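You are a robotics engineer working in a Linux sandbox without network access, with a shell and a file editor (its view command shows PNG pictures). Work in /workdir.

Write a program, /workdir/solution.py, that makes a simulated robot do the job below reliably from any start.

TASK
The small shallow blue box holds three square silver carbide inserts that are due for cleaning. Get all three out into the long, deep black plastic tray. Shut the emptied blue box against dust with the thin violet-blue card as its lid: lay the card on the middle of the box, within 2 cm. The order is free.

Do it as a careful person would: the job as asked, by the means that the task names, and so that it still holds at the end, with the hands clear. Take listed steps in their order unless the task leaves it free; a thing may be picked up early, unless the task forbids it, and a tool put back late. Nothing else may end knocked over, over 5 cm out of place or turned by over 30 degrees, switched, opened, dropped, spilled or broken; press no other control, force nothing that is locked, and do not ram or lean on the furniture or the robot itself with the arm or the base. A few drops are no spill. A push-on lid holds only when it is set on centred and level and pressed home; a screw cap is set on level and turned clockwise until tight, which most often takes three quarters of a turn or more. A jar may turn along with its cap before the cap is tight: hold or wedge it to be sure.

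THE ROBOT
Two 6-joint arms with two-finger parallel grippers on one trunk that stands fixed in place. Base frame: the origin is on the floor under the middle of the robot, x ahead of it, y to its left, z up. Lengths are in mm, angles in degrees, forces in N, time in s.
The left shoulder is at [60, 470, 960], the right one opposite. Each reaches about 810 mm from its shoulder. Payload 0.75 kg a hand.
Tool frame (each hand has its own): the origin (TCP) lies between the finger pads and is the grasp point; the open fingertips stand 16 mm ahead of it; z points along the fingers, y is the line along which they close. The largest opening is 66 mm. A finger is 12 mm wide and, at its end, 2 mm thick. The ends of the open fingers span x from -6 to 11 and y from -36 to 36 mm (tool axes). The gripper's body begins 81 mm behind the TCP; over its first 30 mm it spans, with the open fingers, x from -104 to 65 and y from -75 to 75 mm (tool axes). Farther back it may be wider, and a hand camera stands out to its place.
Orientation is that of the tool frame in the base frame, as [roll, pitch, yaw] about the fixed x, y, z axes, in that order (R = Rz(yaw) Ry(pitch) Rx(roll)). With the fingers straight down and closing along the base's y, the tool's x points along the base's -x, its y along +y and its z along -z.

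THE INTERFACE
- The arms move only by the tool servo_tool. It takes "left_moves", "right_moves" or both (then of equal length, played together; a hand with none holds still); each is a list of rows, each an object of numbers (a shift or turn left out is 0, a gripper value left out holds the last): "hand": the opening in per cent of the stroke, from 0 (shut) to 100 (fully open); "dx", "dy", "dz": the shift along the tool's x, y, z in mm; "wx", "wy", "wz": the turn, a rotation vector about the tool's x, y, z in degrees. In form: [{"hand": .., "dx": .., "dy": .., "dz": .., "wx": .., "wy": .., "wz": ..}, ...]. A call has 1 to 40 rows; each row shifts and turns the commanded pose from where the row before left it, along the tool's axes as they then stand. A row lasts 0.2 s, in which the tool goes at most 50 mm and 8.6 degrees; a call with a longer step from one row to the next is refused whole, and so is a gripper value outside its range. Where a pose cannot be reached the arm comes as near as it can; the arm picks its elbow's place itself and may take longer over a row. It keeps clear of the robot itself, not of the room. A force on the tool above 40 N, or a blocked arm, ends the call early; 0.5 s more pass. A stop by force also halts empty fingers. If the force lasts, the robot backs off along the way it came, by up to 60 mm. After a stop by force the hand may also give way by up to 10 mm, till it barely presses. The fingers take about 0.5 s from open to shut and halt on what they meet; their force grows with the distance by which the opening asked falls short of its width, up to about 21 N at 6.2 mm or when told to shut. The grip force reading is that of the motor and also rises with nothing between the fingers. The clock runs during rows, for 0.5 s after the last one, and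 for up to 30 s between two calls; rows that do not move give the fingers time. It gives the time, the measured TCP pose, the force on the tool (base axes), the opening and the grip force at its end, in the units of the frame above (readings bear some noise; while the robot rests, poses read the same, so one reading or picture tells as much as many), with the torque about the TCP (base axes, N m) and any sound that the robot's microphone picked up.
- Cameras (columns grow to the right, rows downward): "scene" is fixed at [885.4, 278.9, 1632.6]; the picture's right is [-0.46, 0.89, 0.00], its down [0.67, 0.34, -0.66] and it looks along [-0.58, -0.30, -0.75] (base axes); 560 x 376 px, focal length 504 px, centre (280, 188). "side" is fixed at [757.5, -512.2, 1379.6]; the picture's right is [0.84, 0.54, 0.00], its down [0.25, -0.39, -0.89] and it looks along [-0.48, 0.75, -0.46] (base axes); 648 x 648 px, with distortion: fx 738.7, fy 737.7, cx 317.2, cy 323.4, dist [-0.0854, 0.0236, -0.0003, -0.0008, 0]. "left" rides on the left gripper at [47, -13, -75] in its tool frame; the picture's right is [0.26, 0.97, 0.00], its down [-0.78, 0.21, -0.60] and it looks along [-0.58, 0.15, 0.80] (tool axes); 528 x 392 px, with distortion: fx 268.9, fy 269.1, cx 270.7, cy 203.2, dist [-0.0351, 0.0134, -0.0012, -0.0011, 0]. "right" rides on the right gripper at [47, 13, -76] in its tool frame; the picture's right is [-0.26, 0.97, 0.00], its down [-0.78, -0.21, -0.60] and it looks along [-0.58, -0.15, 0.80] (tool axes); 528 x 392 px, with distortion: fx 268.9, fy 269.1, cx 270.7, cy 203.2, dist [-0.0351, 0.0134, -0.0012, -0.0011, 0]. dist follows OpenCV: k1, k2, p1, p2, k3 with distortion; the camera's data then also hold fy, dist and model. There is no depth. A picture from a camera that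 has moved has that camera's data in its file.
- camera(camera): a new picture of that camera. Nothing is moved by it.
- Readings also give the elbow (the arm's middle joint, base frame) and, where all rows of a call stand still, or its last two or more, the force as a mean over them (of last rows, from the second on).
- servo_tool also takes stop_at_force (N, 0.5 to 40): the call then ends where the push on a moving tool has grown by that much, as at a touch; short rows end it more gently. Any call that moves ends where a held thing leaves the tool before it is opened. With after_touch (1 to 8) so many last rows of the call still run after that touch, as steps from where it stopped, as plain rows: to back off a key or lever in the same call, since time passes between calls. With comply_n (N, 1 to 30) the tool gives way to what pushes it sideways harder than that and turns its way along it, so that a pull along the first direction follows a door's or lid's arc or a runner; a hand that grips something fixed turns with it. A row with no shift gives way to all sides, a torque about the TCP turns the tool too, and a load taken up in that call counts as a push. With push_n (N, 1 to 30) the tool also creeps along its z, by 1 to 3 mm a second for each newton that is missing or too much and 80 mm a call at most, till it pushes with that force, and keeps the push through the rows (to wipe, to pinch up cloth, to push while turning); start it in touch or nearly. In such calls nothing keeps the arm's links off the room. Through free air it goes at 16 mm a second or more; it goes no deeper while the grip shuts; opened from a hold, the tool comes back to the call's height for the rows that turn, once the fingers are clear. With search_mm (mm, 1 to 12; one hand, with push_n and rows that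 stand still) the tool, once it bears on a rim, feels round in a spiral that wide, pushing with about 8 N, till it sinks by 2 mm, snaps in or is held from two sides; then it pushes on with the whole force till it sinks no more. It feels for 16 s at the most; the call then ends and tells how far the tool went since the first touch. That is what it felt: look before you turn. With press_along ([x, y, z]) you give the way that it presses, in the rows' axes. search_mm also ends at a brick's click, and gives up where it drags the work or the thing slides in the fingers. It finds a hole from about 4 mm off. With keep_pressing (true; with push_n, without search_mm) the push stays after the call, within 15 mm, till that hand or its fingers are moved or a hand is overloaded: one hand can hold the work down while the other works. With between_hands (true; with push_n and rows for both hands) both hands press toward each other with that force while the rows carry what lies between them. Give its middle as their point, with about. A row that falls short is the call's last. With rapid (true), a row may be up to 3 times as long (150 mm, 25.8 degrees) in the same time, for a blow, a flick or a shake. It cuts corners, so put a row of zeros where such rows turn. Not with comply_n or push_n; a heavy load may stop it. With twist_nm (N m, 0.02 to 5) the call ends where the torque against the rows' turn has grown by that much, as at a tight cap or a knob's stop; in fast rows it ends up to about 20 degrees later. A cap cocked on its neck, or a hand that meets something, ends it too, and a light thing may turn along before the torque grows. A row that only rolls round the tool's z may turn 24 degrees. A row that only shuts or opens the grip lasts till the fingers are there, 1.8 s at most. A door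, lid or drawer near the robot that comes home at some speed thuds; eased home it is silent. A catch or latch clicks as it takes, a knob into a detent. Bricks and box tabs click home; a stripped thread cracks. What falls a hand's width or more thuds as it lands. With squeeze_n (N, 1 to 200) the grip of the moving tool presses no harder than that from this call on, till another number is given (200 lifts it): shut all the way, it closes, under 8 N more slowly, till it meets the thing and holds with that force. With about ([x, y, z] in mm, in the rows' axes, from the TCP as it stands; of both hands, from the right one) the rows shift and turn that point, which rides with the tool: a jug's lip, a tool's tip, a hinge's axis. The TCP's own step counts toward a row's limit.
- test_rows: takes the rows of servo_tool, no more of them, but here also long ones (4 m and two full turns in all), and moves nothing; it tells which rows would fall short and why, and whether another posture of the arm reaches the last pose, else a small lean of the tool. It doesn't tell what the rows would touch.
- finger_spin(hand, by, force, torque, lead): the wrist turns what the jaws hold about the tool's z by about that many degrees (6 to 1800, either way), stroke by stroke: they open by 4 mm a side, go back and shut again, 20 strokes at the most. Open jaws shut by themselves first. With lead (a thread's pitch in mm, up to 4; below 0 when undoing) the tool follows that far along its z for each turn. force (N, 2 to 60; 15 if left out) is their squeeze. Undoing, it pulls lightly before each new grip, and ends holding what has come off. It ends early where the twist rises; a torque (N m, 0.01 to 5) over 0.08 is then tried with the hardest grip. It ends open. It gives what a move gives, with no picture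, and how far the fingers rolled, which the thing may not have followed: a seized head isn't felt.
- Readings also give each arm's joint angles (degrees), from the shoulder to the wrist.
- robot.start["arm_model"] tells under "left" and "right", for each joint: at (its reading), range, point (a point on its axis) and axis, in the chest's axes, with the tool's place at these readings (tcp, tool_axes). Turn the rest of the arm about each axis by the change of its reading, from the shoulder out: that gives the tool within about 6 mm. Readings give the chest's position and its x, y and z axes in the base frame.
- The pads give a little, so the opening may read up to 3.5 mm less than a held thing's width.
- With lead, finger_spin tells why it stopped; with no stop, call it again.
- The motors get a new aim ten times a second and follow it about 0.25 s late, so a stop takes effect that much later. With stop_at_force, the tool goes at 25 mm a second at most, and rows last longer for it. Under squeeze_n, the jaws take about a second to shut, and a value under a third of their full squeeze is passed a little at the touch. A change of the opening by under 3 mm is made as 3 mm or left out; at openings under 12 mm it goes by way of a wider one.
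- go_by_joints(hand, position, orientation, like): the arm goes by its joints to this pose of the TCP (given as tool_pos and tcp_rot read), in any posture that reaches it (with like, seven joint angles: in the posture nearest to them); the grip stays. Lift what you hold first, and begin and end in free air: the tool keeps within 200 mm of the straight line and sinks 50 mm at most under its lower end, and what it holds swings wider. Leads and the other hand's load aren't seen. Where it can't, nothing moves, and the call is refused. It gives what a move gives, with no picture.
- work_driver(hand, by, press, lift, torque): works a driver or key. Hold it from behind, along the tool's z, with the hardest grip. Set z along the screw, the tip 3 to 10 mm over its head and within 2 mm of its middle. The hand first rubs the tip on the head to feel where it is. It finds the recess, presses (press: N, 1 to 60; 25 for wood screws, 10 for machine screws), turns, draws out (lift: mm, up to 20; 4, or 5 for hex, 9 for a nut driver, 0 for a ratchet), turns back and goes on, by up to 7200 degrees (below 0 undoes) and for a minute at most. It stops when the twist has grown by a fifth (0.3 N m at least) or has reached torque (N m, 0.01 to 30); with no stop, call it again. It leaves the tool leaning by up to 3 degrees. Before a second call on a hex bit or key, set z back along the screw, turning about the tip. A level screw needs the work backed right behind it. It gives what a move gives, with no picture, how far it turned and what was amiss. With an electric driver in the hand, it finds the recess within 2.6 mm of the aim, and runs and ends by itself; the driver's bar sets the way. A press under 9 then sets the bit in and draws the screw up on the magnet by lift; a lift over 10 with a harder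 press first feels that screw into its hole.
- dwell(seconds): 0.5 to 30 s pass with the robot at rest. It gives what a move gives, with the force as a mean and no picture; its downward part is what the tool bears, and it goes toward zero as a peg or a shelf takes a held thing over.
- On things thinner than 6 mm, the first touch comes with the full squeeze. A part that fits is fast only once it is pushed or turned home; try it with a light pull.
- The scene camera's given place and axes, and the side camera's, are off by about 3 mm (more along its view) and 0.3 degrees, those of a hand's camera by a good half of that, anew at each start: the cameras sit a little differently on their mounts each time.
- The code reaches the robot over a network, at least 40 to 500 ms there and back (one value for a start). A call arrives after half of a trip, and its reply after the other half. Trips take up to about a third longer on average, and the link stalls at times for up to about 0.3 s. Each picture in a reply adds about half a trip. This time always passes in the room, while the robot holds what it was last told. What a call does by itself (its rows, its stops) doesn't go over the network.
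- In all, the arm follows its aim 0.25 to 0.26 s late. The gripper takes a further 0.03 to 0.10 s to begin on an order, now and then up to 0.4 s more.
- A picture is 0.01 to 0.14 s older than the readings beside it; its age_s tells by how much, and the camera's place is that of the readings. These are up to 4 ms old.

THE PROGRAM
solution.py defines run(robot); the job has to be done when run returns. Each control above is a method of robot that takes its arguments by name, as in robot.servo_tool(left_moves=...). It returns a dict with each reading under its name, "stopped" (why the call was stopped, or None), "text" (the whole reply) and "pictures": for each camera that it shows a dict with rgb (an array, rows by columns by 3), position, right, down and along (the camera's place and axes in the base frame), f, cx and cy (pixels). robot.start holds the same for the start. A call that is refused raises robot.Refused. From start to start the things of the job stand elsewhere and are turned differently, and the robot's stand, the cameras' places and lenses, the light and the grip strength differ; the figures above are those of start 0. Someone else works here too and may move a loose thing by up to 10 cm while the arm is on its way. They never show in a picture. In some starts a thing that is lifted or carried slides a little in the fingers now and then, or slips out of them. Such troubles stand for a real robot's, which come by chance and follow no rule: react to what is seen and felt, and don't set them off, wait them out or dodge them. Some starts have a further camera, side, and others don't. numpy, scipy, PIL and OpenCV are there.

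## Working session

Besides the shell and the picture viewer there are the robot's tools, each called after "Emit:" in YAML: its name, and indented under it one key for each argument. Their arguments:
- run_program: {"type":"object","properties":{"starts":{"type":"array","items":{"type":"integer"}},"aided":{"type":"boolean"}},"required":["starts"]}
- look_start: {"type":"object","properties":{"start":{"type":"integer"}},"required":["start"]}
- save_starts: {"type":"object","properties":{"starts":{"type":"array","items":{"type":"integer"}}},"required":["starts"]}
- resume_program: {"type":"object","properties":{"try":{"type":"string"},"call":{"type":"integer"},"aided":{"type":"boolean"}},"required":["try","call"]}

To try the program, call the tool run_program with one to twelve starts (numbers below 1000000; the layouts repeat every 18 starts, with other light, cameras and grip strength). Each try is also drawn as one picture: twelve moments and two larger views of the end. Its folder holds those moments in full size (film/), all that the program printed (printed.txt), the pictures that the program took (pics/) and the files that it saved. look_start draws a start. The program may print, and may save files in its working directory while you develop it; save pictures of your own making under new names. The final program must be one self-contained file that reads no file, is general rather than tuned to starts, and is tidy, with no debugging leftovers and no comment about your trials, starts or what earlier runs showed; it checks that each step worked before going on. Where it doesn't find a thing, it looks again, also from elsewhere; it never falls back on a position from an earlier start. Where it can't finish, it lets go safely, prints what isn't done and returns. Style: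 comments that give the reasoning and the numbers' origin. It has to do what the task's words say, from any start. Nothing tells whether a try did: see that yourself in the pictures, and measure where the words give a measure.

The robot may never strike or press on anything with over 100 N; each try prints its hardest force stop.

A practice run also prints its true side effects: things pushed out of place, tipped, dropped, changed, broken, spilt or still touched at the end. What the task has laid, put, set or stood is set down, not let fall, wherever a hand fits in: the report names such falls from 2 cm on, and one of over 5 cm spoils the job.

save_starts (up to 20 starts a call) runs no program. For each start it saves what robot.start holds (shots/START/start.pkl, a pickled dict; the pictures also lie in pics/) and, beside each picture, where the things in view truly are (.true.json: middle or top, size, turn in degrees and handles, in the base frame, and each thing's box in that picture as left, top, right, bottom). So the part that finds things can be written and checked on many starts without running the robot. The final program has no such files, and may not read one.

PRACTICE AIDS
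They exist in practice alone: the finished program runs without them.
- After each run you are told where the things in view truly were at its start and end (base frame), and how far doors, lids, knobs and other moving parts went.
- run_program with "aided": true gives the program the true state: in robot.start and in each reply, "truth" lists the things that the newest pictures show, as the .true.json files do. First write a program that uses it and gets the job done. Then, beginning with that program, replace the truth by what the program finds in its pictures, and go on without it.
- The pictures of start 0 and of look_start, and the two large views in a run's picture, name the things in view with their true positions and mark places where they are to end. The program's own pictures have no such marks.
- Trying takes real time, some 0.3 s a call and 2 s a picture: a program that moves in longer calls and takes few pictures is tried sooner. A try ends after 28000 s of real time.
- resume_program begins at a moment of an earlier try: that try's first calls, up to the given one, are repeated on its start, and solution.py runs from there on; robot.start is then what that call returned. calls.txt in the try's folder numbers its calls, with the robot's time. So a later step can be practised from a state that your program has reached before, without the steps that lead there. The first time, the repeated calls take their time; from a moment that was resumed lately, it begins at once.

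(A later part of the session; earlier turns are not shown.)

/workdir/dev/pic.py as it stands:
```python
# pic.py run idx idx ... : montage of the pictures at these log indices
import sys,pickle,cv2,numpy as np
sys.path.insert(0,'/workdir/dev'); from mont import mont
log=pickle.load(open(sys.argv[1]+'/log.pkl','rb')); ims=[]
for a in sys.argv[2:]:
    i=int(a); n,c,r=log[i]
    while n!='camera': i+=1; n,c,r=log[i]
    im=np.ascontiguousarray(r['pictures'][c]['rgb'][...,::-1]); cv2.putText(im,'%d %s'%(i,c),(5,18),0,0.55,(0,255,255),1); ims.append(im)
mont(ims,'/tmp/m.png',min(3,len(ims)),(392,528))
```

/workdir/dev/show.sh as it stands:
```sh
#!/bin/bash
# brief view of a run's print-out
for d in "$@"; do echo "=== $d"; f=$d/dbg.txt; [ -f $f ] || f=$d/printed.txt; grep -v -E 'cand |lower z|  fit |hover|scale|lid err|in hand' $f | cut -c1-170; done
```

```bash
cd /workdir && dev/show.sh runs/013_start16 | grep -v '^\[[0-9]*\]       ' | cut -c1-220 | sed -n 1,140p
```

```text
=== runs/013_start16
[4] survey tray at (561.6, -18.0, 880.0), turned -88.5 0.66
[4] survey box at (442.0, -24.0, 880.0), turned -91.5 0.79
[4] survey card at (554.4, 174.6, 880.0), turned -91.5 0.77
[8]     tray tray at (558.0, -20.0, 883.2), turned -92.2 0.93 wrong 0.00
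[8]     in tray [] 0
[10] take insert at (437.7, -44.0, 882.1), turned -1.9 hold(op 23 turn 270 lean -15 roll 0 shift [-2.1  0. ] up 0 cost 2.5 short 0.0 None)
[22]   down: off [-1.2  3.5 -0.7] tilt [-0.6  0.5  0. ]
[23]   grip 14.1
[25] drop hold(op 22 turn 0 lean -10 roll 20 shift [ 75.  -18.7] up 0 cost 9.9 short 1.5 tray) [573.9 -95.7 887.8]
[25] INJECT
[27] Trying again: the insert isn't in the fingers
[33]     tray tray at (559.9, -20.6, 878.2), turned -92.1 0.92 wrong 0.03
[33]     in tray [insert at (528.6, -63.8, 882.2), turned 30.3] 1
[33] take insert at (441.0, -3.2, 882.2), turned 87.1 hold(op 23 turn 180 lean -20 roll 3 shift [-2.9  0. ] up 0 cost 4.3 short 0.0 None)
[49]   down: off [-0.5 -0.3 -0.8] tilt [-0.3 -0.   0. ]
[50]   grip 13.9
[52] drop hold(op 22 turn 0 lean -10 roll 20 shift [ 75.  -18.7] up 0 cost 10.2 short 1.5 tray) [575.8 -96.2 882.8]
[52] INJECT
[53] Trying again: the insert isn't in the fingers
[57] take insert at (456.7, -10.8, 882.2), turned -2.2 hold(op 23 turn 180 lean -30 roll 0 shift [-4.3  0. ] up 0 cost 4.3 short 0.0 None)
[70]   down: off [ 0.3  0.2 -1.1] tilt [-0.2 -0.6  0. ]
[71]   grip 13.9
[73] drop hold(op 22 turn 0 lean -15 roll 14 shift [ 70.  -16.2] up 0 cost 8.6 short 0.0 None) [573.6 -91.1 882.2]
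[73] INJECT
[75] Trying again: the insert isn't in the fingers
[79] take insert at (440.2, -20.8, 882.2), turned -0.6 hold(op 23 turn 180 lean -20 roll 0 shift [-2.9  0. ] up 0 cost 2.7 short 0.0 None)
[94]   down: off [-0.4 -0.1 -1. ] tilt [0.1 0.7 0. ]
[95]   grip 14.1
[97] drop hold(op 22 turn 0 lean -15 roll 14 shift [ 70.  -16.2] up 0 cost 8.4 short 0.0 None) [573.6 -91.1 882.2]
[97] INJECT
[98]    SOUND 98 ['heard: thud']
[98] Trying again: the insert isn't in the fingers
[104]     tray tray at (558.8, -20.6, 878.1), turned -92.0 0.96 wrong 0.03
[104]     in tray [insert at (528.2, -65.7, 882.1), turned 29.8] 1
[106]     tray tray at (562.5, -19.8, 878.1), turned -92.1 0.93 wrong 0.04
[106]     in tray [insert at (531.0, -66.3, 882.1), turned 29.6] 1
[108]     tray tray at (556.2, -24.1, 878.1), turned -91.8 0.82 wrong 0.01
[108]     in tray [insert at (526.4, -65.6, 882.1), turned 31.7] 1
[108] take insert at (448.7, 7.4, 882.1), turned 80.2 hold(op 23 turn 180 lean -25 roll 0 shift [-3.6  0. ] up 0 cost 4.2 short 0.4 box)
[124]   down: off [ 1.5  2.1 -0.9] tilt [-0.6  0.5  0. ]
[125]   grip 14.1
[127] drop hold(op 22 turn 0 lean -15 roll 14 shift [ 70.  -16.2] up 0 cost 7.5 short 0.0 None) [570.2 -94.6 882. ]
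[129]     tray tray at (561.1, -16.9, 877.5), turned -92.3 0.93 wrong 0.06
[129]     in tray [insert at (531.2, -61.2, 881.5), turned 29.6] 1
[132]    DESYNC [ 0.3 -3.5  3.  -0.6 -1.7  0.7]
[146]    DESYNC [-0.  -4.   1.9 -0.  -1.3 -0. ]
[150]     tray tray at (561.8, -19.4, 877.5), turned -92.6 0.92 wrong 0.09
[150]     in tray [insert at (531.5, -64.5, 881.5), turned 29.5, insert at (576.9, -92.7, 881.5), turned 83.2] 2
[154]     tray tray at (561.7, -19.1, 878.3), turned -92.5 0.93 wrong 0.09
[154]     in tray [insert at (531.2, -64.7, 882.3), turned 29.4, insert at (576.3, -92.8, 882.3), turned 83.9] 2
[156]     tray tray at (561.4, -19.4, 878.3), turned -92.6 0.93 wrong 0.09
[156]     in tray [insert at (531.3, -65.2, 882.3), turned 29.3, insert at (576.3, -93.3, 882.3), turned 83.1] 2
[158]     tray tray at (559.0, -21.3, 878.3), turned -92.3 0.79 wrong 0.03
[158]     in tray [insert at (570.9, -92.0, 882.3), turned 84.3, insert at (526.5, -64.5, 882.3), turned 30.7] 2
[162]     tray tray at (537.0, -19.9, 878.3), turned -92.6 0.52 wrong 0.05
[176]    DESYNC [ 0.3  0.4 -2.5 -0.2  0.9  0.3]
[188]     tray tray at (556.6, -29.7, 883.1), turned -95.7 0.92 wrong 0.02
[188]     in tray [insert at (523.7, -74.5, 887.1), turned 27.1] 2
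[190] card plan (hold(op 64 turn 0 lean 30 roll 0 shift [3. 0.] up 0 cost 3.0 short 0.0 None), hold(op 61 turn 0 lean 30 roll 0 shift [3. 0.] up 0 cost 6.5 short 1.6 tray
[190] take card at (553.4, 174.5, 879.8), turned -95.9 hold(op 64 turn 0 lean 30 roll 0 shift [3. 0.] up 0 cost 3.0 short 0.0 None)
[205]   down: off [ 0.1 -1.8 -2.2] tilt [-0.2  0.5  0. ]
[206]   grip 53.4
[207] route [array([489.7, 129.3, 913.7]), array([485.9,  24.8, 913.7])] hold(op 61 turn 0 lean 30 roll 0 shift [3. 0.] up 0 cost 297.8 short 25.9 tray)
[209] INJECT [45.3 51.3  0. ]
[211] Trying again: injected
[216]     at box card at (490.4, 28.8, 890.4), turned -83.5 0.69/0.72 [ 0.4 -2.   0. ]
[216] lid card at (490.4, 28.8, 890.4), turned -83.5 box at (434.1, -15.5, 882.7), turned -94.8 0.9
[216] make room card at (490.4, 28.8, 890.4), turned -83.5 box at (434.1, -15.5, 882.7), turned -94.8 [14.3  4.2  0. ] hold(op 0 turn 0 lean 20 roll 0 shift [ 0 14] up 0 
[220]     at box card at (490.0, 29.1, 890.1), turned -82.5 0.36/0.49 [ 0.6 -0.7  0. ]
[220] Trying again: the card is no longer under the hand
[223]     at box card at (490.1, 29.1, 890.3), turned -83.5 0.67/0.69 [ 0.4 -1.7  0. ]
[223] lid card at (490.1, 29.1, 890.3), turned -83.5 box at (432.1, -15.5, 882.7), turned -96.3 0.88
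[223] make room card at (490.1, 29.1, 890.3), turned -83.5 box at (432.1, -15.5, 882.7), turned -96.3 [13.   4.2  0. ] hold(op 0 turn 0 lean 20 roll 0 shift [ 0 14] up 0 
[226]     at box card at (490.7, 30.1, 893.2), turned -83.4 0.45/0.73 [ 0.8 -1.9  0. ]
[236]     at box card at (491.4, 28.3, 892.1), turned -82.6 0.66/0.78 [ 0.5 -1.8  0. ]
[236] lid card at (491.4, 28.3, 892.1), turned -82.6 box at (432.1, -15.5, 882.7), turned -96.3 0.85
[236] make room card at (491.4, 28.3, 892.1), turned -82.6 box at (432.1, -15.5, 882.7), turned -96.3 [12.5  3.6  0. ] hold(op 0 turn 0 lean 20 roll 0 shift [ 0 14] up 0 
[239]     at box card at (492.6, 29.7, 892.7), turned -82.1 0.43/0.74 [ 0.6 -1.5  0. ]
[249]     at box card at (493.8, 29.2, 890.6), turned -82.0 0.64/0.76 [ 1.  -2.9  0. ]
[251] card plan (hold(op 64 turn 0 lean 35 roll 0 shift [-36.5   0. ] up 0 cost 296.1 short 25.7 tray), hold(op 61 turn 0 lean 35 roll 0 shift [-36.5   0. ] up 0 cost 3.8
[251] take card at (493.8, 29.2, 890.6), turned -82.0 hold(op 64 turn 0 lean 35 roll 0 shift [-36.5   0. ] up 0 cost 296.1 short 25.7 tray)
[254]     at box card at (490.1, 31.0, 889.0), turned -80.5 0.74/0.93 [2.4 0.4 0. ]
[256]     at box card at (489.9, 30.3, 887.2), turned -80.4 0.74/0.97 [2.6 0.3 0. ]
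[262]     at box card at (489.0, 30.3, 888.8), turned -80.3 0.65/0.92 [3.6 0.5 0. ]
[275]     at box card at (489.4, 30.1, 889.1), turned -80.4 0.64/0.97 [3.3 0.6 0. ]
[275]   down: off [ 1.6  0.4 -2.7] tilt [-0.1  0.5  0. ]
[276]   grip 0.1
[276] Trying again: the card isn't in the fingers
[281]     at box card at (493.4, 29.2, 880.5), turned -82.2 0.64/0.90 [ 0.1 -0.1  0. ]
[281] lid card at (493.4, 29.2, 880.5), turned -82.2 box at (432.4, -18.1, 882.2), turned -96.8 0.84
[281] make room card at (493.4, 29.2, 880.5), turned -82.2 box at (432.4, -18.1, 882.2), turned -96.8 [9.2 3.6 0. ] hold(op 0 turn 0 lean 30 roll 0 shift [ 0 14] up 0 cos
[284]     at box card at (495.5, 30.0, 879.7), turned -80.8 0.25/0.57 [-0.4  0.6  0. ]
[284] Trying again: the card is no longer under the hand
[287]     at box card at (494.1, 29.2, 879.9), turned -81.8 0.69/0.96 [ 0.3 -0.5  0. ]
[289] card plan (hold(op 64 turn 180 lean -30 roll 0 shift [-3.  0.] up 0 cost 586.9 short 36.9 tray), hold(op 61 turn 180 lean -30 roll 0 shift [-3.  0.] up 0 cost 5.2 s
[289] make room card at (494.1, 29.2, 879.9), turned -81.8 tray at (556.6, -29.7, 883.1), turned -95.7 [-42.7   4.2   0. ] hold(op 0 turn 0 lean 30 roll 0 shift [ 0 14] u
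[292]     at box card at (496.0, 30.3, 879.8), turned -81.5 0.27/0.61 [-0.1  0.1  0. ]
[302]     at box card at (493.5, 28.7, 880.0), turned -81.6 0.70/1.00 [ 0.4 -0.8  0. ]
[302] lid card at (493.5, 28.7, 880.0), turned -81.6 box at (431.7, -16.8, 881.8), turned -95.7 0.82
[302] make room card at (493.5, 28.7, 880.0), turned -81.6 box at (431.7, -16.8, 881.8), turned -95.7 [9.4 2.9 0. ] hold(op 0 turn 0 lean 30 roll 0 shift [ 0 14] up 0 cos
[305]     at box card at (495.4, 29.6, 879.9), turned -81.5 0.26/0.60 [-0.2  0.3  0. ]
[314]     at box card at (502.3, 28.2, 880.2), turned -83.2 0.53/0.99 [ 0.1 -0.2  0. ]
[316] card plan (hold(op 64 turn 0 lean 35 roll 0 shift [3.5 0. ] up 0 cost 828.2 short 44.2 tray), hold(op 61 turn 0 lean 35 roll 0 shift [3.5 0. ] up 0 cost 3.7 short 0
[316] make room card at (502.3, 28.2, 880.2), turned -83.2 tray at (556.6, -29.7, 883.1), turned -95.7 [-49.9   5.    0. ] hold(op 0 turn 270 lean -35 roll 0 shift [ 0 14
[319]     at box card at (503.8, 30.7, 883.3), turned -84.8 0.42/0.93 [ 0.5 -0.6  0. ]
[329]     at box card at (466.3, 39.8, 881.3), turned -73.1 0.92/0.91 [0.5 0.3 0. ]
[331]     at box card at (465.9, 36.1, 880.4), turned -73.3 0.92/0.90 [0.7 1.1 0. ]
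[331] lid card at (465.9, 36.1, 880.4), turned -73.3 box at (417.9, -22.5, 882.3), turned -89.7 0.57
[331] make room card at (465.9, 36.1, 880.4), turned -73.3 box at (417.9, -22.5, 882.3), turned -89.7 [11.9 10.6  0. ] hold(op 0 turn 0 lean 15 roll 0 shift [0 0] up 0 co
[334]     at box card at (467.4, 37.7, 881.2), turned -73.0 0.56/0.98 [0.2 0.7 0. ]
[346]     at box card at (478.4, 40.9, 879.2), turned -72.9 0.87/1.00 [ 1.  -0.8  0. ]
[348] card plan (hold(op 64 turn 0 lean 35 roll 0 shift [3.5 0. ] up 0 cost 200.3 short 21.0 tray), hold(op 61 turn 0 lean 35 roll 0 shift [3.5 0. ] up 0 cost 3.7 short 0
[348] make room card at (478.4, 40.9, 879.2), turned -72.9 tray at (556.6, -29.7, 883.1), turned -95.7 [-26.8   2.7   0. ] hold(op 0 turn 0 lean 20 roll 0 shift [0 0] up 
[361]     at box card at (463.1, 44.0, 881.8), turned -72.9 0.94/0.92 [1.7 0.6 0. ]
[361] lid card at (463.1, 44.0, 881.8), turned -72.9 box at (416.8, -21.9, 881.8), turned -84.4 0.62
[361] make room card at (463.1, 44.0, 881.8), turned -72.9 box at (416.8, -21.9, 881.8), turned -84.4 [8.1 8.4 0. ] hold(op 0 turn 0 lean 15 roll 0 shift [0 0] up 0 cost 
[364]     at box card at (464.2, 44.0, 881.7), turned -72.4 0.48/0.97 [-0.8  0.6  0. ]
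[377]     at box card at (469.7, 44.6, 880.7), turned -72.2 0.92/0.96 [ 0.7 -2.5  0. ]
[379] card plan (hold(op 64 turn 0 lean 35 roll 0 shift [3.5 0. ] up 0 cost 77.6 short 12.4 tray), hold(op 61 turn 0 lean 35 roll 0 shift [3.5 0. ] up 0 cost 3.7 short 0.
[379] make room card at (469.7, 44.6, 880.7), turned -72.2 tray at (556.6, -29.7, 883.1), turned -95.7 [-18.3   1.8   0. ] hold(op 0 turn 0 lean 15 roll 0 shift [0 0] up 
[382]     at box card at (470.1, 46.9, 881.8), turned -72.5 0.48/0.98 [-0.2  0.   0. ]
[392]     at box card at (454.8, 49.0, 882.1), turned -71.2 0.91/0.94 [ 1.8 -0.8  0. ]
[392] lid card at (454.8, 49.0, 882.1), turned -71.2 box at (412.8, -21.9, 882.0), turned -81.1 0.58
[392] make room card at (454.8, 49.0, 882.1), turned -71.2 box at (412.8, -21.9, 882.0), turned -81.1 [7.6 9.8 0. ] hold(op 0 turn 0 lean 10 roll 0 shift [0 0] up 0 cost 
[395]     at box card at (455.7, 48.4, 881.9), turned -70.9 0.49/0.96 [-1.2  1.5  0. ]
[405] Not done: only 2 of the 3 inserts were seen in the tray
[405] Not done: the box isn't seen to be shut with the card
```

View /workdir/runs/013_start16/film.png

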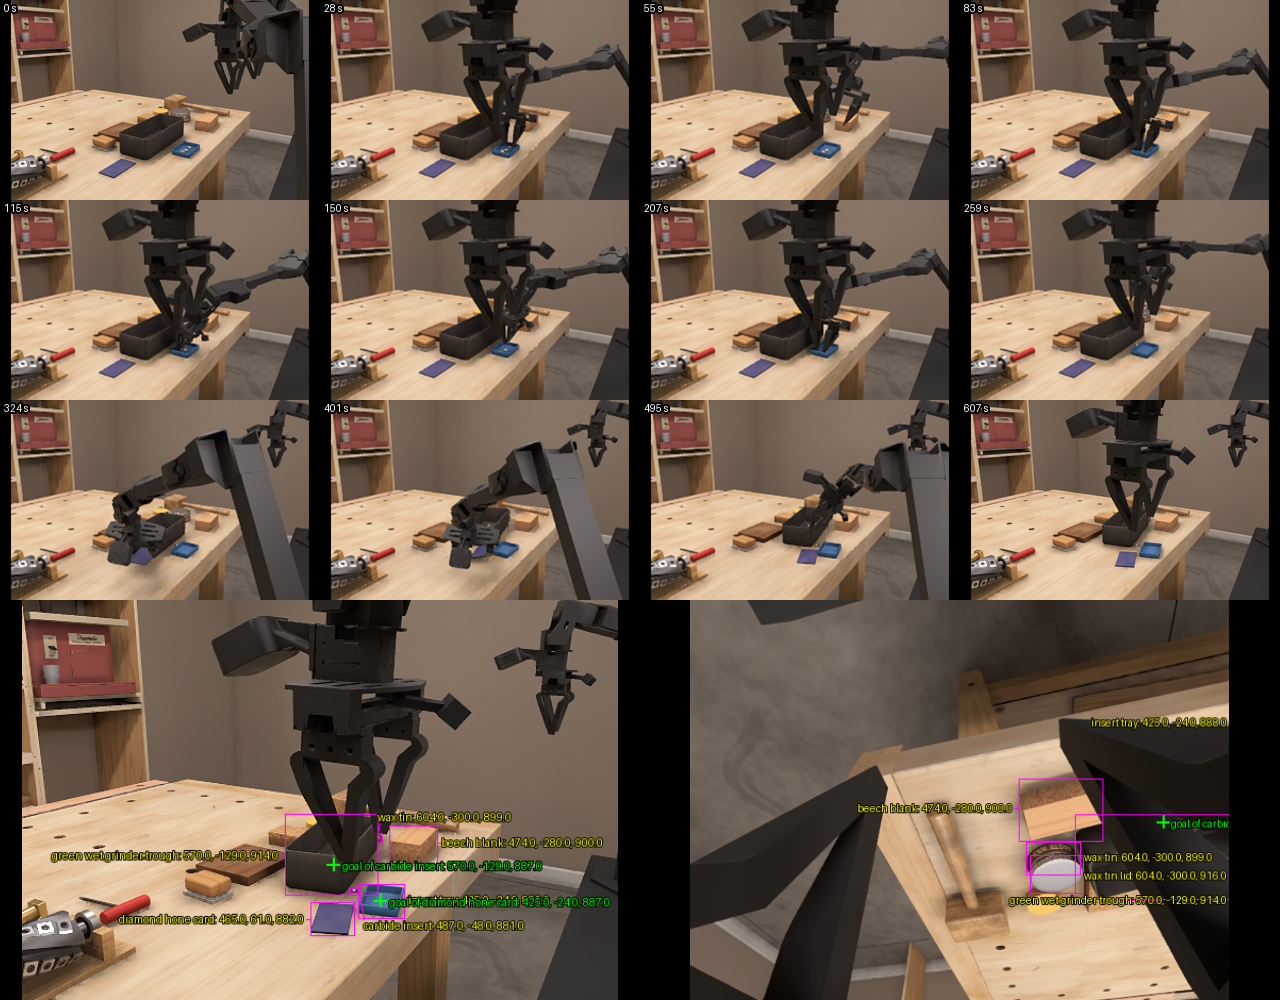

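```bash
cd /workdir && grep -n -E '^\[(15[89]|16[0-9]|17[0-9]|18[0-4])\]' runs/013_start16/dbg.txt | cut -c1-170 | head -70; python3 dev/pic.py runs/013_start16 159 161 163 165 167 169
```

```text
224:[158]     tray tray at (559.0, -21.3, 878.3), turned -92.3 0.79 wrong 0.03
225:[158]         scale 1.05
226:[158]       cand insert at (571.0, -91.8, 882.3), turned 80.0 63 -> [570.9 -92.  882.3] 84 1.0
227:[158]         scale 1.03
228:[158]       cand insert at (527.5, -64.8, 882.3), turned 30.0 52 -> [526.5 -64.5 882.3] 31 0.75
229:[158]     in tray [insert at (570.9, -92.0, 882.3), turned 84.3, insert at (526.5, -64.5, 882.3), turned 30.7] 2
230:[160]         scale 1.06
231:[160]       cand insert at (486.7, -48.7, 878.3), turned 20.0 15 -> [486.1 -48.7 878.3] 27 0.68
232:[160]         scale 1.00
233:[160]       cand insert at (366.0, 13.6, 878.3), turned 0.0 10 -> [366.   13.6 878.3] 0 0.0
234:[160]         scale 1.00
235:[160]       cand insert at (365.2, -1.4, 878.3), turned 0.0 10 -> [365.2  -1.4 878.3] 0 0.0
236:[162]     tray tray at (537.0, -19.9, 878.3), turned -92.6 0.52 wrong 0.05
237:[162]     fit box at (443.4, -13.8, 878.2), turned -92.9 0.91/1.00 [ 0.2 -0.2  0. ]
238:[166]         scale 0.97
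239:[166]       cand insert at (370.6, -21.1, 878.2), turned 70.0 11 -> [370.6 -21.1 878.2] 70 0.0
240:[166]         scale 1.00
241:[166]       cand insert at (355.6, -16.6, 878.2), turned 70.0 10 -> [355.6 -16.6 878.2] 70 0.0
242:[170]         scale 1.07
243:[170]       cand insert at (311.5, 26.8, 878.2), turned 0.0 9 -> [311.5  26.8 878.2] 0 0.0
244:[176]    DESYNC [ 0.3  0.4 -2.5 -0.2  0.9  0.3]
245:[184]     fit card at (553.4, 174.5, 879.8), turned -95.9 0.92/1.00 [-1.4  1.9  0. ]
```

View /tmp/m.png

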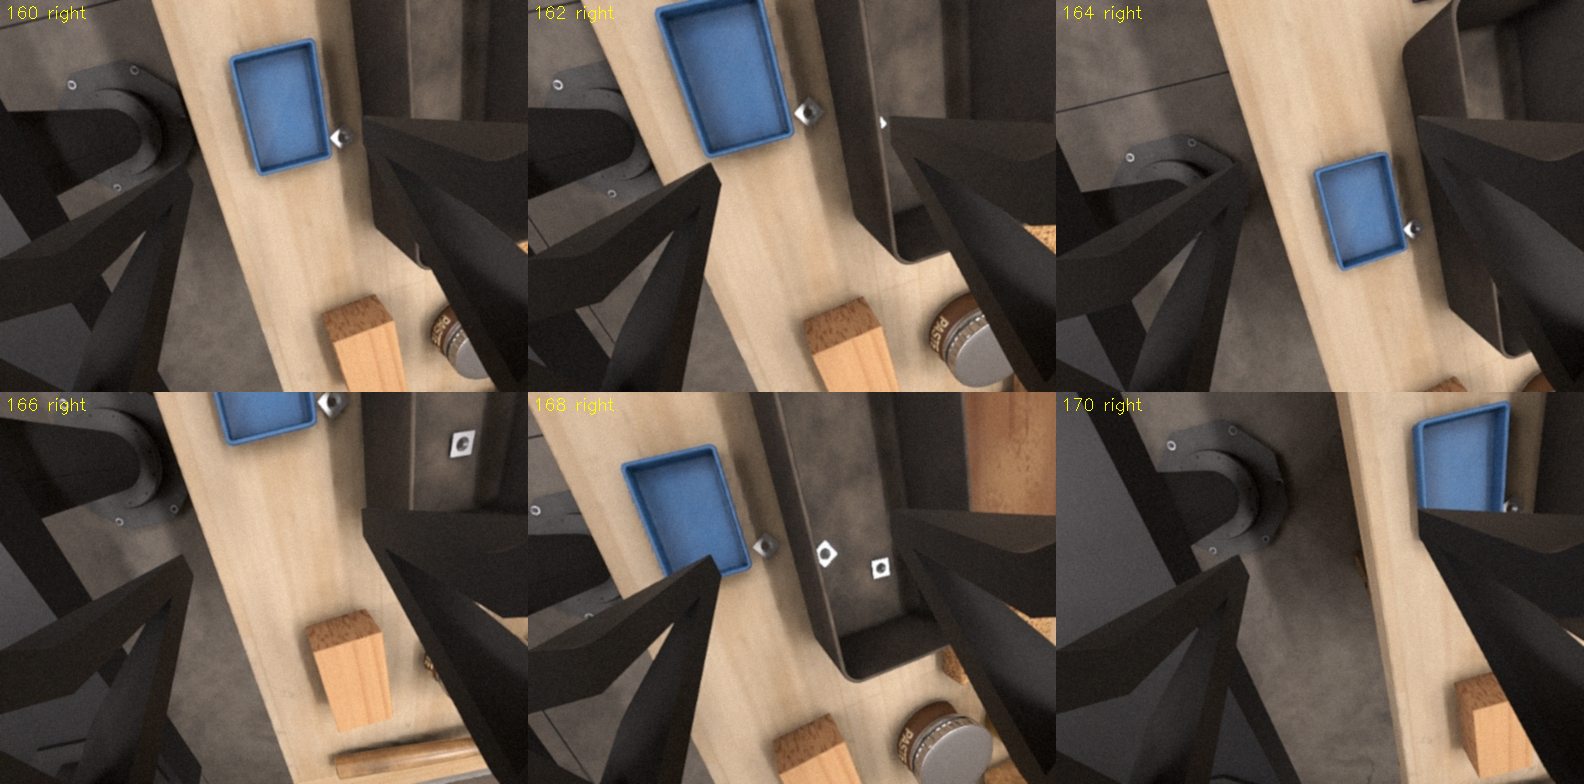

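```bash
cd /workdir && grep -v -E 'scale|lower z|hover|lid err|in hand' runs/013_start7/dbg.txt | awk -F'[][]' '$2>=130 && $2<=190' | cut -c1-200 | head -70; python3 dev/pic.py runs/013_start7 150 160 167 183 300 320
```

```text
[130]     tray tray at (466.3, -74.7, 878.5), turned -94.9 0.98 wrong 0.00
[130]     in tray [] 0
[132]     tray tray at (460.6, -71.4, 878.5), turned -94.3 0.83 wrong 0.01
[132]     in tray [] 0
[134]       cand insert at (379.4, -84.2, 878.5), turned 30.0 16 -> [380.  -85.2 878.5] 33 0.77
[134]       cand insert at (384.7, -98.4, 878.5), turned 80.0 12 -> [384.7 -98.4 878.5] 80 0.0
[136]     tray tray at (461.5, -77.9, 878.5), turned -94.9 0.99 wrong 0.00
[136]     fit box at (330.2, -71.4, 877.2), turned -95.1 0.85/0.98 [2.9 1.8 0. ]
[136]       cand insert at (379.3, -80.0, 877.2), turned 30.0 15 -> [379.3 -80.7 877.2] 33 0.79
[136]       cand insert at (384.5, -93.5, 877.2), turned 0.0 15 -> [384.3 -92.9 877.2] -4 0.68
[136]       cand insert at (388.3, -111.5, 877.2), turned 0.0 14 -> [ 388.1 -111.4  877.2] -5 1.0
[136] make room box at (330.2, -71.4, 877.2), turned -95.1 insert at (379.3, -80.7, 877.2), turned 33.4 [-11.7   2.2   0. ] hold(op 0 turn 270 lean 0 roll 0 shift [0 0] up 0 cost 0.8 short 0.0 None)
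[139]     fit box at (333.5, -75.9, 878.9), turned -94.7 0.54/0.93 [2.8 1.9 0. ]
[150]     fit box at (323.5, -73.9, 878.7), turned -95.5 0.91/0.97 [ 2.3  1.7 -0. ]
[152]     tray tray at (464.6, -73.9, 878.7), turned -94.7 0.95 wrong 0.00
[152]     in tray [] 0
[154]     tray tray at (466.1, -74.8, 878.7), turned -94.9 0.96 wrong 0.00
[154]     in tray [] 0
[156]     tray tray at (461.1, -70.6, 878.7), turned -94.3 0.78 wrong 0.01
[156]     in tray [] 0
[158]       cand insert at (379.8, -85.2, 878.7), turned 30.0 18 -> [379.9 -86.2 878.7] 33 0.96
[160]     tray tray at (461.2, -77.5, 878.7), turned -94.9 0.99 wrong 0.00
[160]     fit box at (321.7, -68.8, 876.5), turned -95.4 0.85/0.92 [ 2.5  1.9 -0. ]
[160]       cand insert at (379.2, -80.9, 876.5), turned 30.0 15 -> [379.2 -81.7 876.5] 33 0.79
[160]       cand insert at (384.4, -94.4, 876.5), turned 0.0 15 -> [384.2 -94.1 876.5] -5 0.73
[160]       cand insert at (388.2, -112.4, 876.5), turned 0.0 14 -> [ 388.  -112.4  876.5] -3 1.0
[160] take insert at (379.2, -81.7, 876.5), turned 33.5 hold(op 20 turn 90 lean -30 roll -3 shift [-2.3  0. ] up 0 cost 5.9 short 0.4 tray)
[164]     fit box at (327.1, -72.9, 876.7), turned -95.5 0.57/0.73 [ 2.9  3.2 -0. ]
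[164]       cand insert at (386.9, -81.4, 876.7), turned 40.0 11 -> [386.9 -81.4 876.7] 40 0.0
[164]       cand insert at (390.6, -97.2, 876.7), turned 30.0 13 -> [390.6 -97.2 876.7] 30 0.0
[164]       cand insert at (393.6, -113.7, 876.7), turned 30.0 11 -> [ 393.6 -113.7  876.7] 30 0.0
[166]     fit box at (327.0, -73.2, 876.7), turned -95.3 0.50/0.64 [ 3.   3.5 -0. ]
[166]       cand insert at (386.8, -81.5, 876.7), turned 40.0 12 -> [386.8 -81.5 876.7] 40 0.0
[166]       cand insert at (391.3, -96.5, 876.7), turned 30.0 12 -> [391.3 -96.5 876.7] 30 0.0
[166]       cand insert at (392.8, -114.5, 876.7), turned 80.0 12 -> [ 392.8 -114.5  876.7] 80 0.0
[168]     fit box at (327.2, -76.1, 877.6), turned -95.6 0.58/0.47 [ 3.   3.5 -0. ]
[168]       cand insert at (383.1, -85.2, 876.7), turned 30.0 12 -> [383.1 -85.2 876.7] 30 0.0
[168]       cand insert at (390.6, -98.7, 876.7), turned 30.0 16 -> [390.6 -98.7 876.7] 30 0.0
[168]       cand insert at (394.3, -114.5, 876.7), turned 30.0 9 -> [ 394.3 -114.5  876.7] 30 0.0
[168] Trying again: the insert is no longer under the hand
[171]     fit box at (320.4, -74.0, 878.8), turned -95.4 0.91/0.84 [ 2.4  3.4 -0. ]
[173]     tray tray at (464.3, -74.9, 878.8), turned -94.8 0.90 wrong 0.01
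[173]     in tray [] 0
[175]     tray tray at (466.0, -74.0, 878.8), turned -93.4 0.88 wrong 0.00
[175]     in tray [] 0
[177]     tray tray at (461.3, -76.0, 878.8), turned -94.4 0.85 wrong 0.05
[177]     in tray [] 0
[179]       cand insert at (373.7, -85.2, 878.8), turned 40.0 14 -> [373.6 -85.5 878.8] 33 0.86
[181]     tray tray at (462.0, -75.3, 878.8), turned -95.0 0.94 wrong 0.00
[181]     fit box at (319.3, -68.8, 878.8), turned -95.3 0.87/0.98 [ 2.6  3.6 -0. ]
[181]       cand insert at (384.8, -111.0, 878.8), turned 0.0 15 -> [ 385.  -111.2  878.8] -5 1.0
[181]       cand insert at (374.3, -80.3, 878.8), turned 30.0 14 -> [374.2 -80.9 878.8] 31 0.75
[181]       cand insert at (381.8, -93.8, 878.8), turned 30.0 17 -> [381.8 -93.8 878.8] 30 0.0
[181] take insert at (385.0, -111.2, 878.8), turned -5.2 hold(op 23 turn 180 lean -15 roll 0 shift [-2.1  0. ] up 0 cost 1.6 short 0.0 None)
[184]       cand insert at (391.8, -108.9, 878.8), turned 80.0 19 -> [ 393.7 -108.8  878.8] 85 0.71
[184]       cand insert at (389.5, -90.2, 878.8), turned 80.0 16 -> [389.7 -90.2 878.8] 86 0.74
[184] Trying again: the insert is no longer under the hand
[187]     fit box at (319.9, -75.6, 878.3), turned -95.5 0.89/0.88 [ 2.1  3.6 -0.1]
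[189]     tray tray at (464.1, -74.9, 878.3), turned -94.7 0.86 wrong 0.00
[189]     in tray [] 0
```

View /tmp/m.png

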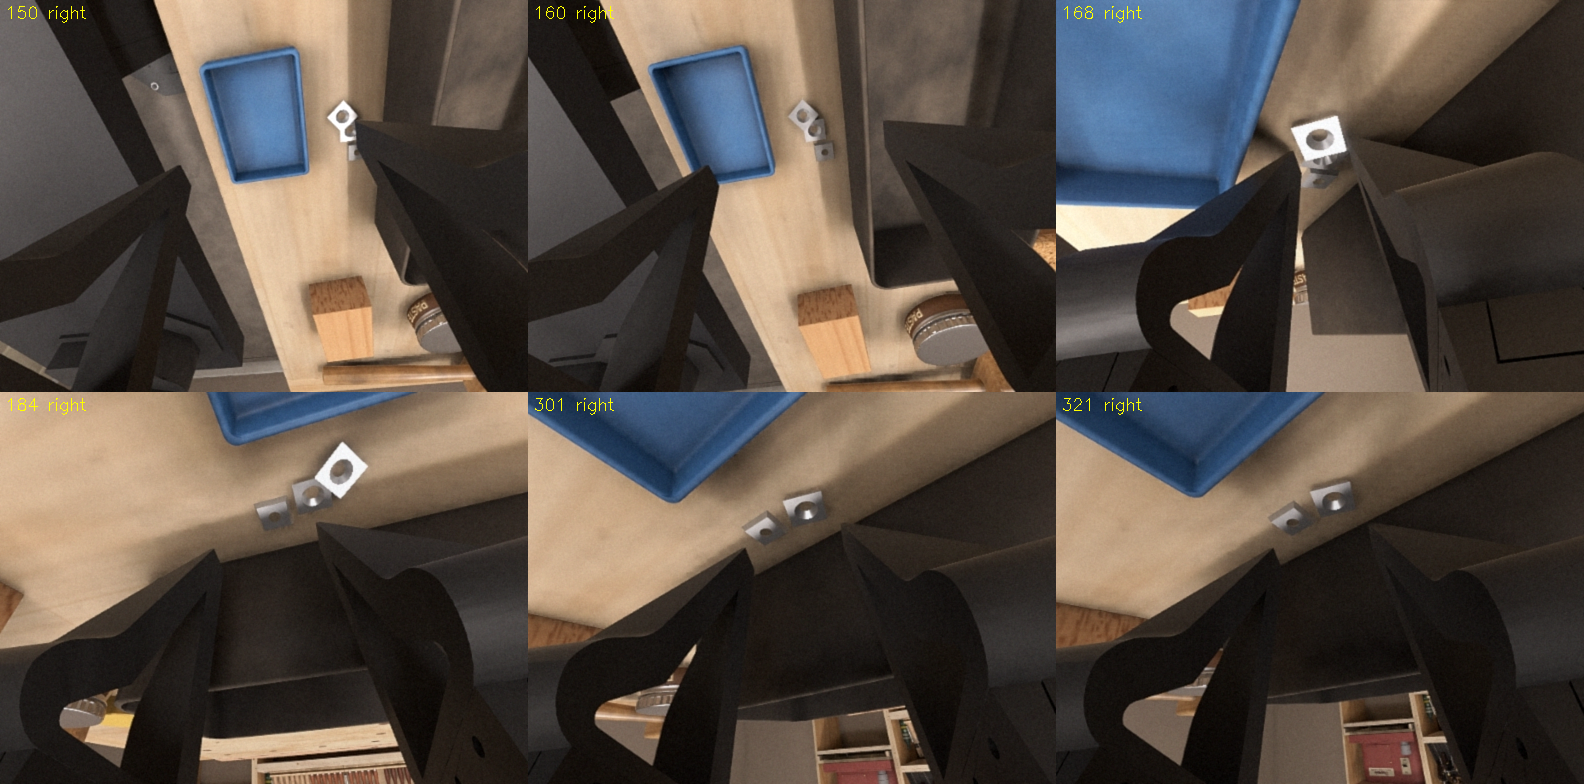

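```bash
cd /workdir && cat dev/ts.py dev/replay.py dev/lib.py | head -120; grep -v -E 'scale|lower z|hover|lid err|in hand' runs/013_start7/dbg.txt | awk -F'[][]' '($2>=292 && $2<=302) || ($2>=396 && $2<=404)' | cut -c1-200
```

```text
exec(open('/workdir/dev/replay.py').read())
import re,os
# ts.py run side idx... : stray finding on logged views, with the last logged box/tray/skew
run,side=sys.argv[1:3]; idx=list(map(int,sys.argv[3:])); VERB[0]=True
f=run+'/dbg.txt' if os.path.exists(run+'/dbg.txt') else run+'/printed.txt'
L=open(f).read().split('\n'); ims=[]
log=pickle.load(open(run+'/log.pkl','rb'))
class R:
    start=log[0][2]
    def camera(self,camera): return self.cur
r=R(); J=Job(r); arm=J.arm=J.arms[side=='right']
for i,(n,a,rep) in enumerate(log):
    for l in L:
        if l.startswith('[%d]'%(i-1)):
            m=re.search(r'(fit|tray|survey) (box|tray|card) at \(([^)]*)\), turned (\S+) \S+(?: \[(.*)\])?',l)
            if m:
                k={'box':BOX,'tray':TRAY,'card':CARD}[m[2]]; J.things[k]=Thing(k,eval(m[3]),float(m[4]))
                if m[5]: arm.skew=turn([float(x) for x in m[5].split()]); arm.levelled=True
    if n in('servo','go_by_joints'): arm.read(rep)
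    if n=='camera' and a==side and (i in idx or i<12):
        r.cur=rep; v=arm.look()
        if i in idx:
            print('--',i); found=J.inserts_on(v,None,J.box.foot,120); im=draw(v,found,2)
            c=np.clip(255+3*v.contrast(INSERT,None,True),0,255).astype(np.uint8); ims+= [im,cv2.cvtColor(cv2.resize(c,None,fx=2,fy=2),cv2.COLOR_GRAY2BGR)]
mont(ims[:8],'/tmp/m.png',4,(392,528))
exec(open('/workdir/dev/lib.py').read())
def hand_views(run,side,skew=None):
    """yield (index, arm, view) for each hand picture of a log"""
    log=pickle.load(open(run+'/log.pkl','rb'))
    class R:
        start=log[0][2]
        def camera(self,camera): return self.cur
    r=R(); arm=Arm(r,side)
    if skew is not None: arm.skew=turn(skew)
    for i,(n,a,rep) in enumerate(log):
        if n in('servo','go_by_joints'): arm.read(rep)
        if n=='camera' and a==side:
            r.cur=rep; yield i,arm,arm.look(arm.opening<50 or arm.opening>56 or i<5)
import pickle,sys,json,glob,time
exec(''.join(open('/workdir/src/'+f).read() for f in ('a_head.py','b_vision.py','c_finger.py','d_arm.py','e_plan.py','f_job.py')))
np.set_printoptions(suppress=True,linewidth=220,precision=1)
VERB=[False]
def dbg(*a):
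    if VERB[0]: print(*a)
sys.path.insert(0,'/workdir/dev'); from mont import mont
def draw(view,things,scale=1,mask=True):
    im=view.rgb[...,::-1].copy()
    if mask:
        im[view.hidden>0]=(im[view.hidden>0]*0.6+np.array([0,90,0])).astype(np.uint8)
    im=cv2.resize(im,None,fx=scale,fy=scale,interpolation=cv2.INTER_CUBIC)
    for t in things:
        if t is None: continue
        for part in np.split(t.kind.hull,2):
            pts=t.to_base(np.concatenate([np.linspace(a,b,30) for a,b in zip(part,np.roll(part,-1,0))]))
            for p in (view.project(pts[(pts-view.position)@view.axes[:,2]>10])+0.5)*scale-0.5:
                if abs(p).max()<1e4: cv2.circle(im,tuple(np.round(p).astype(int).tolist()),1,(0,0,255),-1)
    return im
[292]       cand insert at (390.1, -100.0, 877.9), turned 50.0 12 -> [ 390.1 -100.   877.9] 50 0.0
[294]       cand insert at (268.8, 45.1, 877.9), turned 80.0 11 -> [268.8  45.1 877.9] 80 0.0
[296]       cand insert at (392.9, -122.8, 877.9), turned 80.0 18 -> [ 393.8 -123.1  877.9] 84 0.91
[298]     tray tray at (468.0, -79.7, 877.9), turned -95.1 0.97 wrong 0.00
[298]     fit box at (323.1, -71.8, 874.4), turned -96.0 0.85/0.97 [ 1.3  1.8 -0.1]
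[298]       cand insert at (393.8, -94.6, 874.4), turned 60.0 19 -> [393.6 -94.5 874.4] 63 1.0
[298]       cand insert at (390.0, -115.6, 874.4), turned 80.0 18 -> [ 390.2 -115.6  874.4] 84 1.0
[298] take insert at (393.6, -94.5, 874.4), turned 62.7 hold(op 20 turn 90 lean -25 roll 0 shift [0.4 0. ] up 0 cost 7.5 short 1.4 insert)
[301]     fit box at (330.3, -72.7, 874.5), turned -95.2 0.13/0.59 [ 1.3  2.  -0.1]
[301]       cand insert at (401.8, -93.0, 874.4), turned 70.0 19 -> [403.  -92.9 874.4] 64 0.83
[301]       cand insert at (399.6, -115.5, 874.4), turned 80.0 18 -> [ 399.8 -115.5  874.4] 85 0.8
[301] Trying again: the insert is no longer under the hand
[396]     tray tray at (470.3, -68.5, 877.7), turned -95.3 0.82 wrong 0.03
[396]       cand insert at (467.3, -151.7, 881.7), turned 50.0 65 -> [ 466.9 -151.4  881.7] 51 1.0
[396]     in tray [insert at (466.9, -151.4, 881.7), turned 51.1] 1
[398]       cand insert at (394.5, -93.5, 877.7), turned 60.0 17 -> [394.1 -94.9 877.7] 61 0.77
[400]     tray tray at (469.4, -80.9, 877.7), turned -95.4 0.99 wrong 0.00
[400]     fit box at (321.1, -69.3, 875.1), turned -95.7 0.83/0.90 [ 1.7  2.  -0.1]
[400]       cand insert at (394.8, -88.2, 875.1), turned 60.0 19 -> [394.7 -88.6 875.1] 63 1.0
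[400]       cand insert at (387.3, -114.4, 875.1), turned 80.0 17 -> [ 387.8 -114.6  875.1] 85 1.0
[400] take insert at (387.8, -114.6, 875.1), turned 85.0 hold(op 23 turn 90 lean -15 roll 0 shift [-2.1  0. ] up 0 cost 1.6 short 0.0 None)
[403]       cand insert at (396.8, -110.8, 875.1), turned 80.0 21 -> [ 397.  -110.9  875.1] 85 0.77
[403]       cand insert at (402.8, -84.6, 875.1), turned 60.0 19 -> [404.2 -83.7 875.1] 64 0.79
[403] Trying again: the insert is no longer under the hand
```

```bash
cd /workdir && grep -v -E 'scale|lower z|hover|lid err|in hand' runs/013_start0/dbg.txt | awk -F'[][]' '($2>=164 && $2<=225)' | cut -c1-200 | head -60; python3 dev/pic.py runs/013_start0 176 178 180 182 184 186
```

```text
[164] Trying again: a move didn't finish: stopped in row 12 (left hand): the held thing left the tool; the commanded pose is now the measured one
[168]     fit box at (442.0, 39.7, 880.2), turned -90.1 0.93/1.00 [-0.  -2.7 -0. ]
[170]     tray tray at (562.2, 35.1, 880.2), turned -89.9 0.84 wrong 0.06
[170]       cand insert at (550.2, 59.1, 884.2), turned 60.0 72 -> [550.3  58.7 884.2] 58 1.0
[170]       cand insert at (574.9, 89.8, 884.2), turned 0.0 66 -> [575.   89.4 884.2] 2 1.0
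[170]     in tray [insert at (550.3, 58.7, 884.2), turned 58.4, insert at (575.0, 89.4, 884.2), turned 1.9] 2
[172]     tray tray at (560.7, 32.8, 880.2), turned -89.5 0.94 wrong 0.03
[172]       cand insert at (552.5, 60.6, 884.2), turned 60.0 79 -> [552.5  60.4 884.2] 58 1.0
[172]       cand insert at (577.2, 91.3, 884.2), turned 0.0 64 -> [577.2  91.1 884.2] 2 1.0
[172]     in tray [insert at (552.5, 60.4, 884.2), turned 58.2, insert at (577.2, 91.1, 884.2), turned 1.6] 2
[174]     tray tray at (560.9, 35.3, 880.2), turned -90.0 0.88 wrong 0.07
[174]       cand insert at (550.4, 58.5, 884.2), turned 60.0 74 -> [550.3  58.6 884.2] 58 1.0
[174]       cand insert at (575.2, 89.3, 884.2), turned 0.0 67 -> [575.1  89.4 884.2] 2 1.0
[174]     in tray [insert at (550.3, 58.6, 884.2), turned 58.0, insert at (575.1, 89.4, 884.2), turned 1.8] 2
[176]       cand insert at (499.0, 20.9, 880.2), turned 0.0 11 -> [499.9  20.9 880.2] -1 0.67
[178]     tray tray at (534.6, 16.6, 880.2), turned -89.9 0.71 wrong 0.04
[178]     fit box at (442.6, 39.9, 879.2), turned -90.0 0.84/1.00 [ 0.1 -2.7 -0. ]
[196]     fit card at (528.2, 232.4, 878.7), turned -90.2 0.90/1.00 [ 0.7 -2.5 -0. ]
[198]     fit box at (441.4, 40.1, 880.6), turned -90.2 0.93/1.00 [ 0.5 -2.6 -0. ]
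[198] card plan (hold(op 64 turn 0 lean -10 roll 0 shift [-1.  0.] up 0 cost 1.7 short 0.0 None), hold(op 61 turn 180 lean -10 roll 0 shift [-1.  0.] up 0 cost 136.9 short 16.9 tray))
[198] make room box at (441.4, 40.1, 880.6), turned -90.2 tray at (534.6, 16.6, 880.2), turned -89.9 [-21.9  -0.    0. ] hold(op 0 turn 0 lean 15 roll 0 shift [0 0] up 0 cost 0.9 short 0.0 None)
[201]     fit box at (441.3, 38.2, 882.6), turned -90.4 0.50/1.00 [ 0.5 -2.6 -0. ]
[211]     fit card at (528.3, 232.3, 878.8), turned -90.3 0.92/1.00 [ 0.8 -2.6 -0. ]
[213]     fit box at (426.1, 40.5, 880.4), turned -90.5 0.92/1.00 [ 0.6 -2.6 -0. ]
[213] card plan (hold(op 64 turn 0 lean 5 roll 0 shift [0.5 0. ] up 0 cost 0.3 short 0.0 None), hold(op 61 turn 0 lean 5 roll 0 shift [0.5 0. ] up 0 cost 17.4 short 4.8 tray))
[213] make room box at (426.1, 40.5, 880.4), turned -90.5 tray at (534.6, 16.6, 880.2), turned -89.9 [-9.8 -0.   0. ] hold(op 0 turn 0 lean 15 roll 0 shift [0 0] up 0 cost 0.7 short 0.0 None)
[216]     fit box at (425.4, 38.0, 882.5), turned -90.7 0.50/1.00 [ 0.5 -2.7 -0. ]
```

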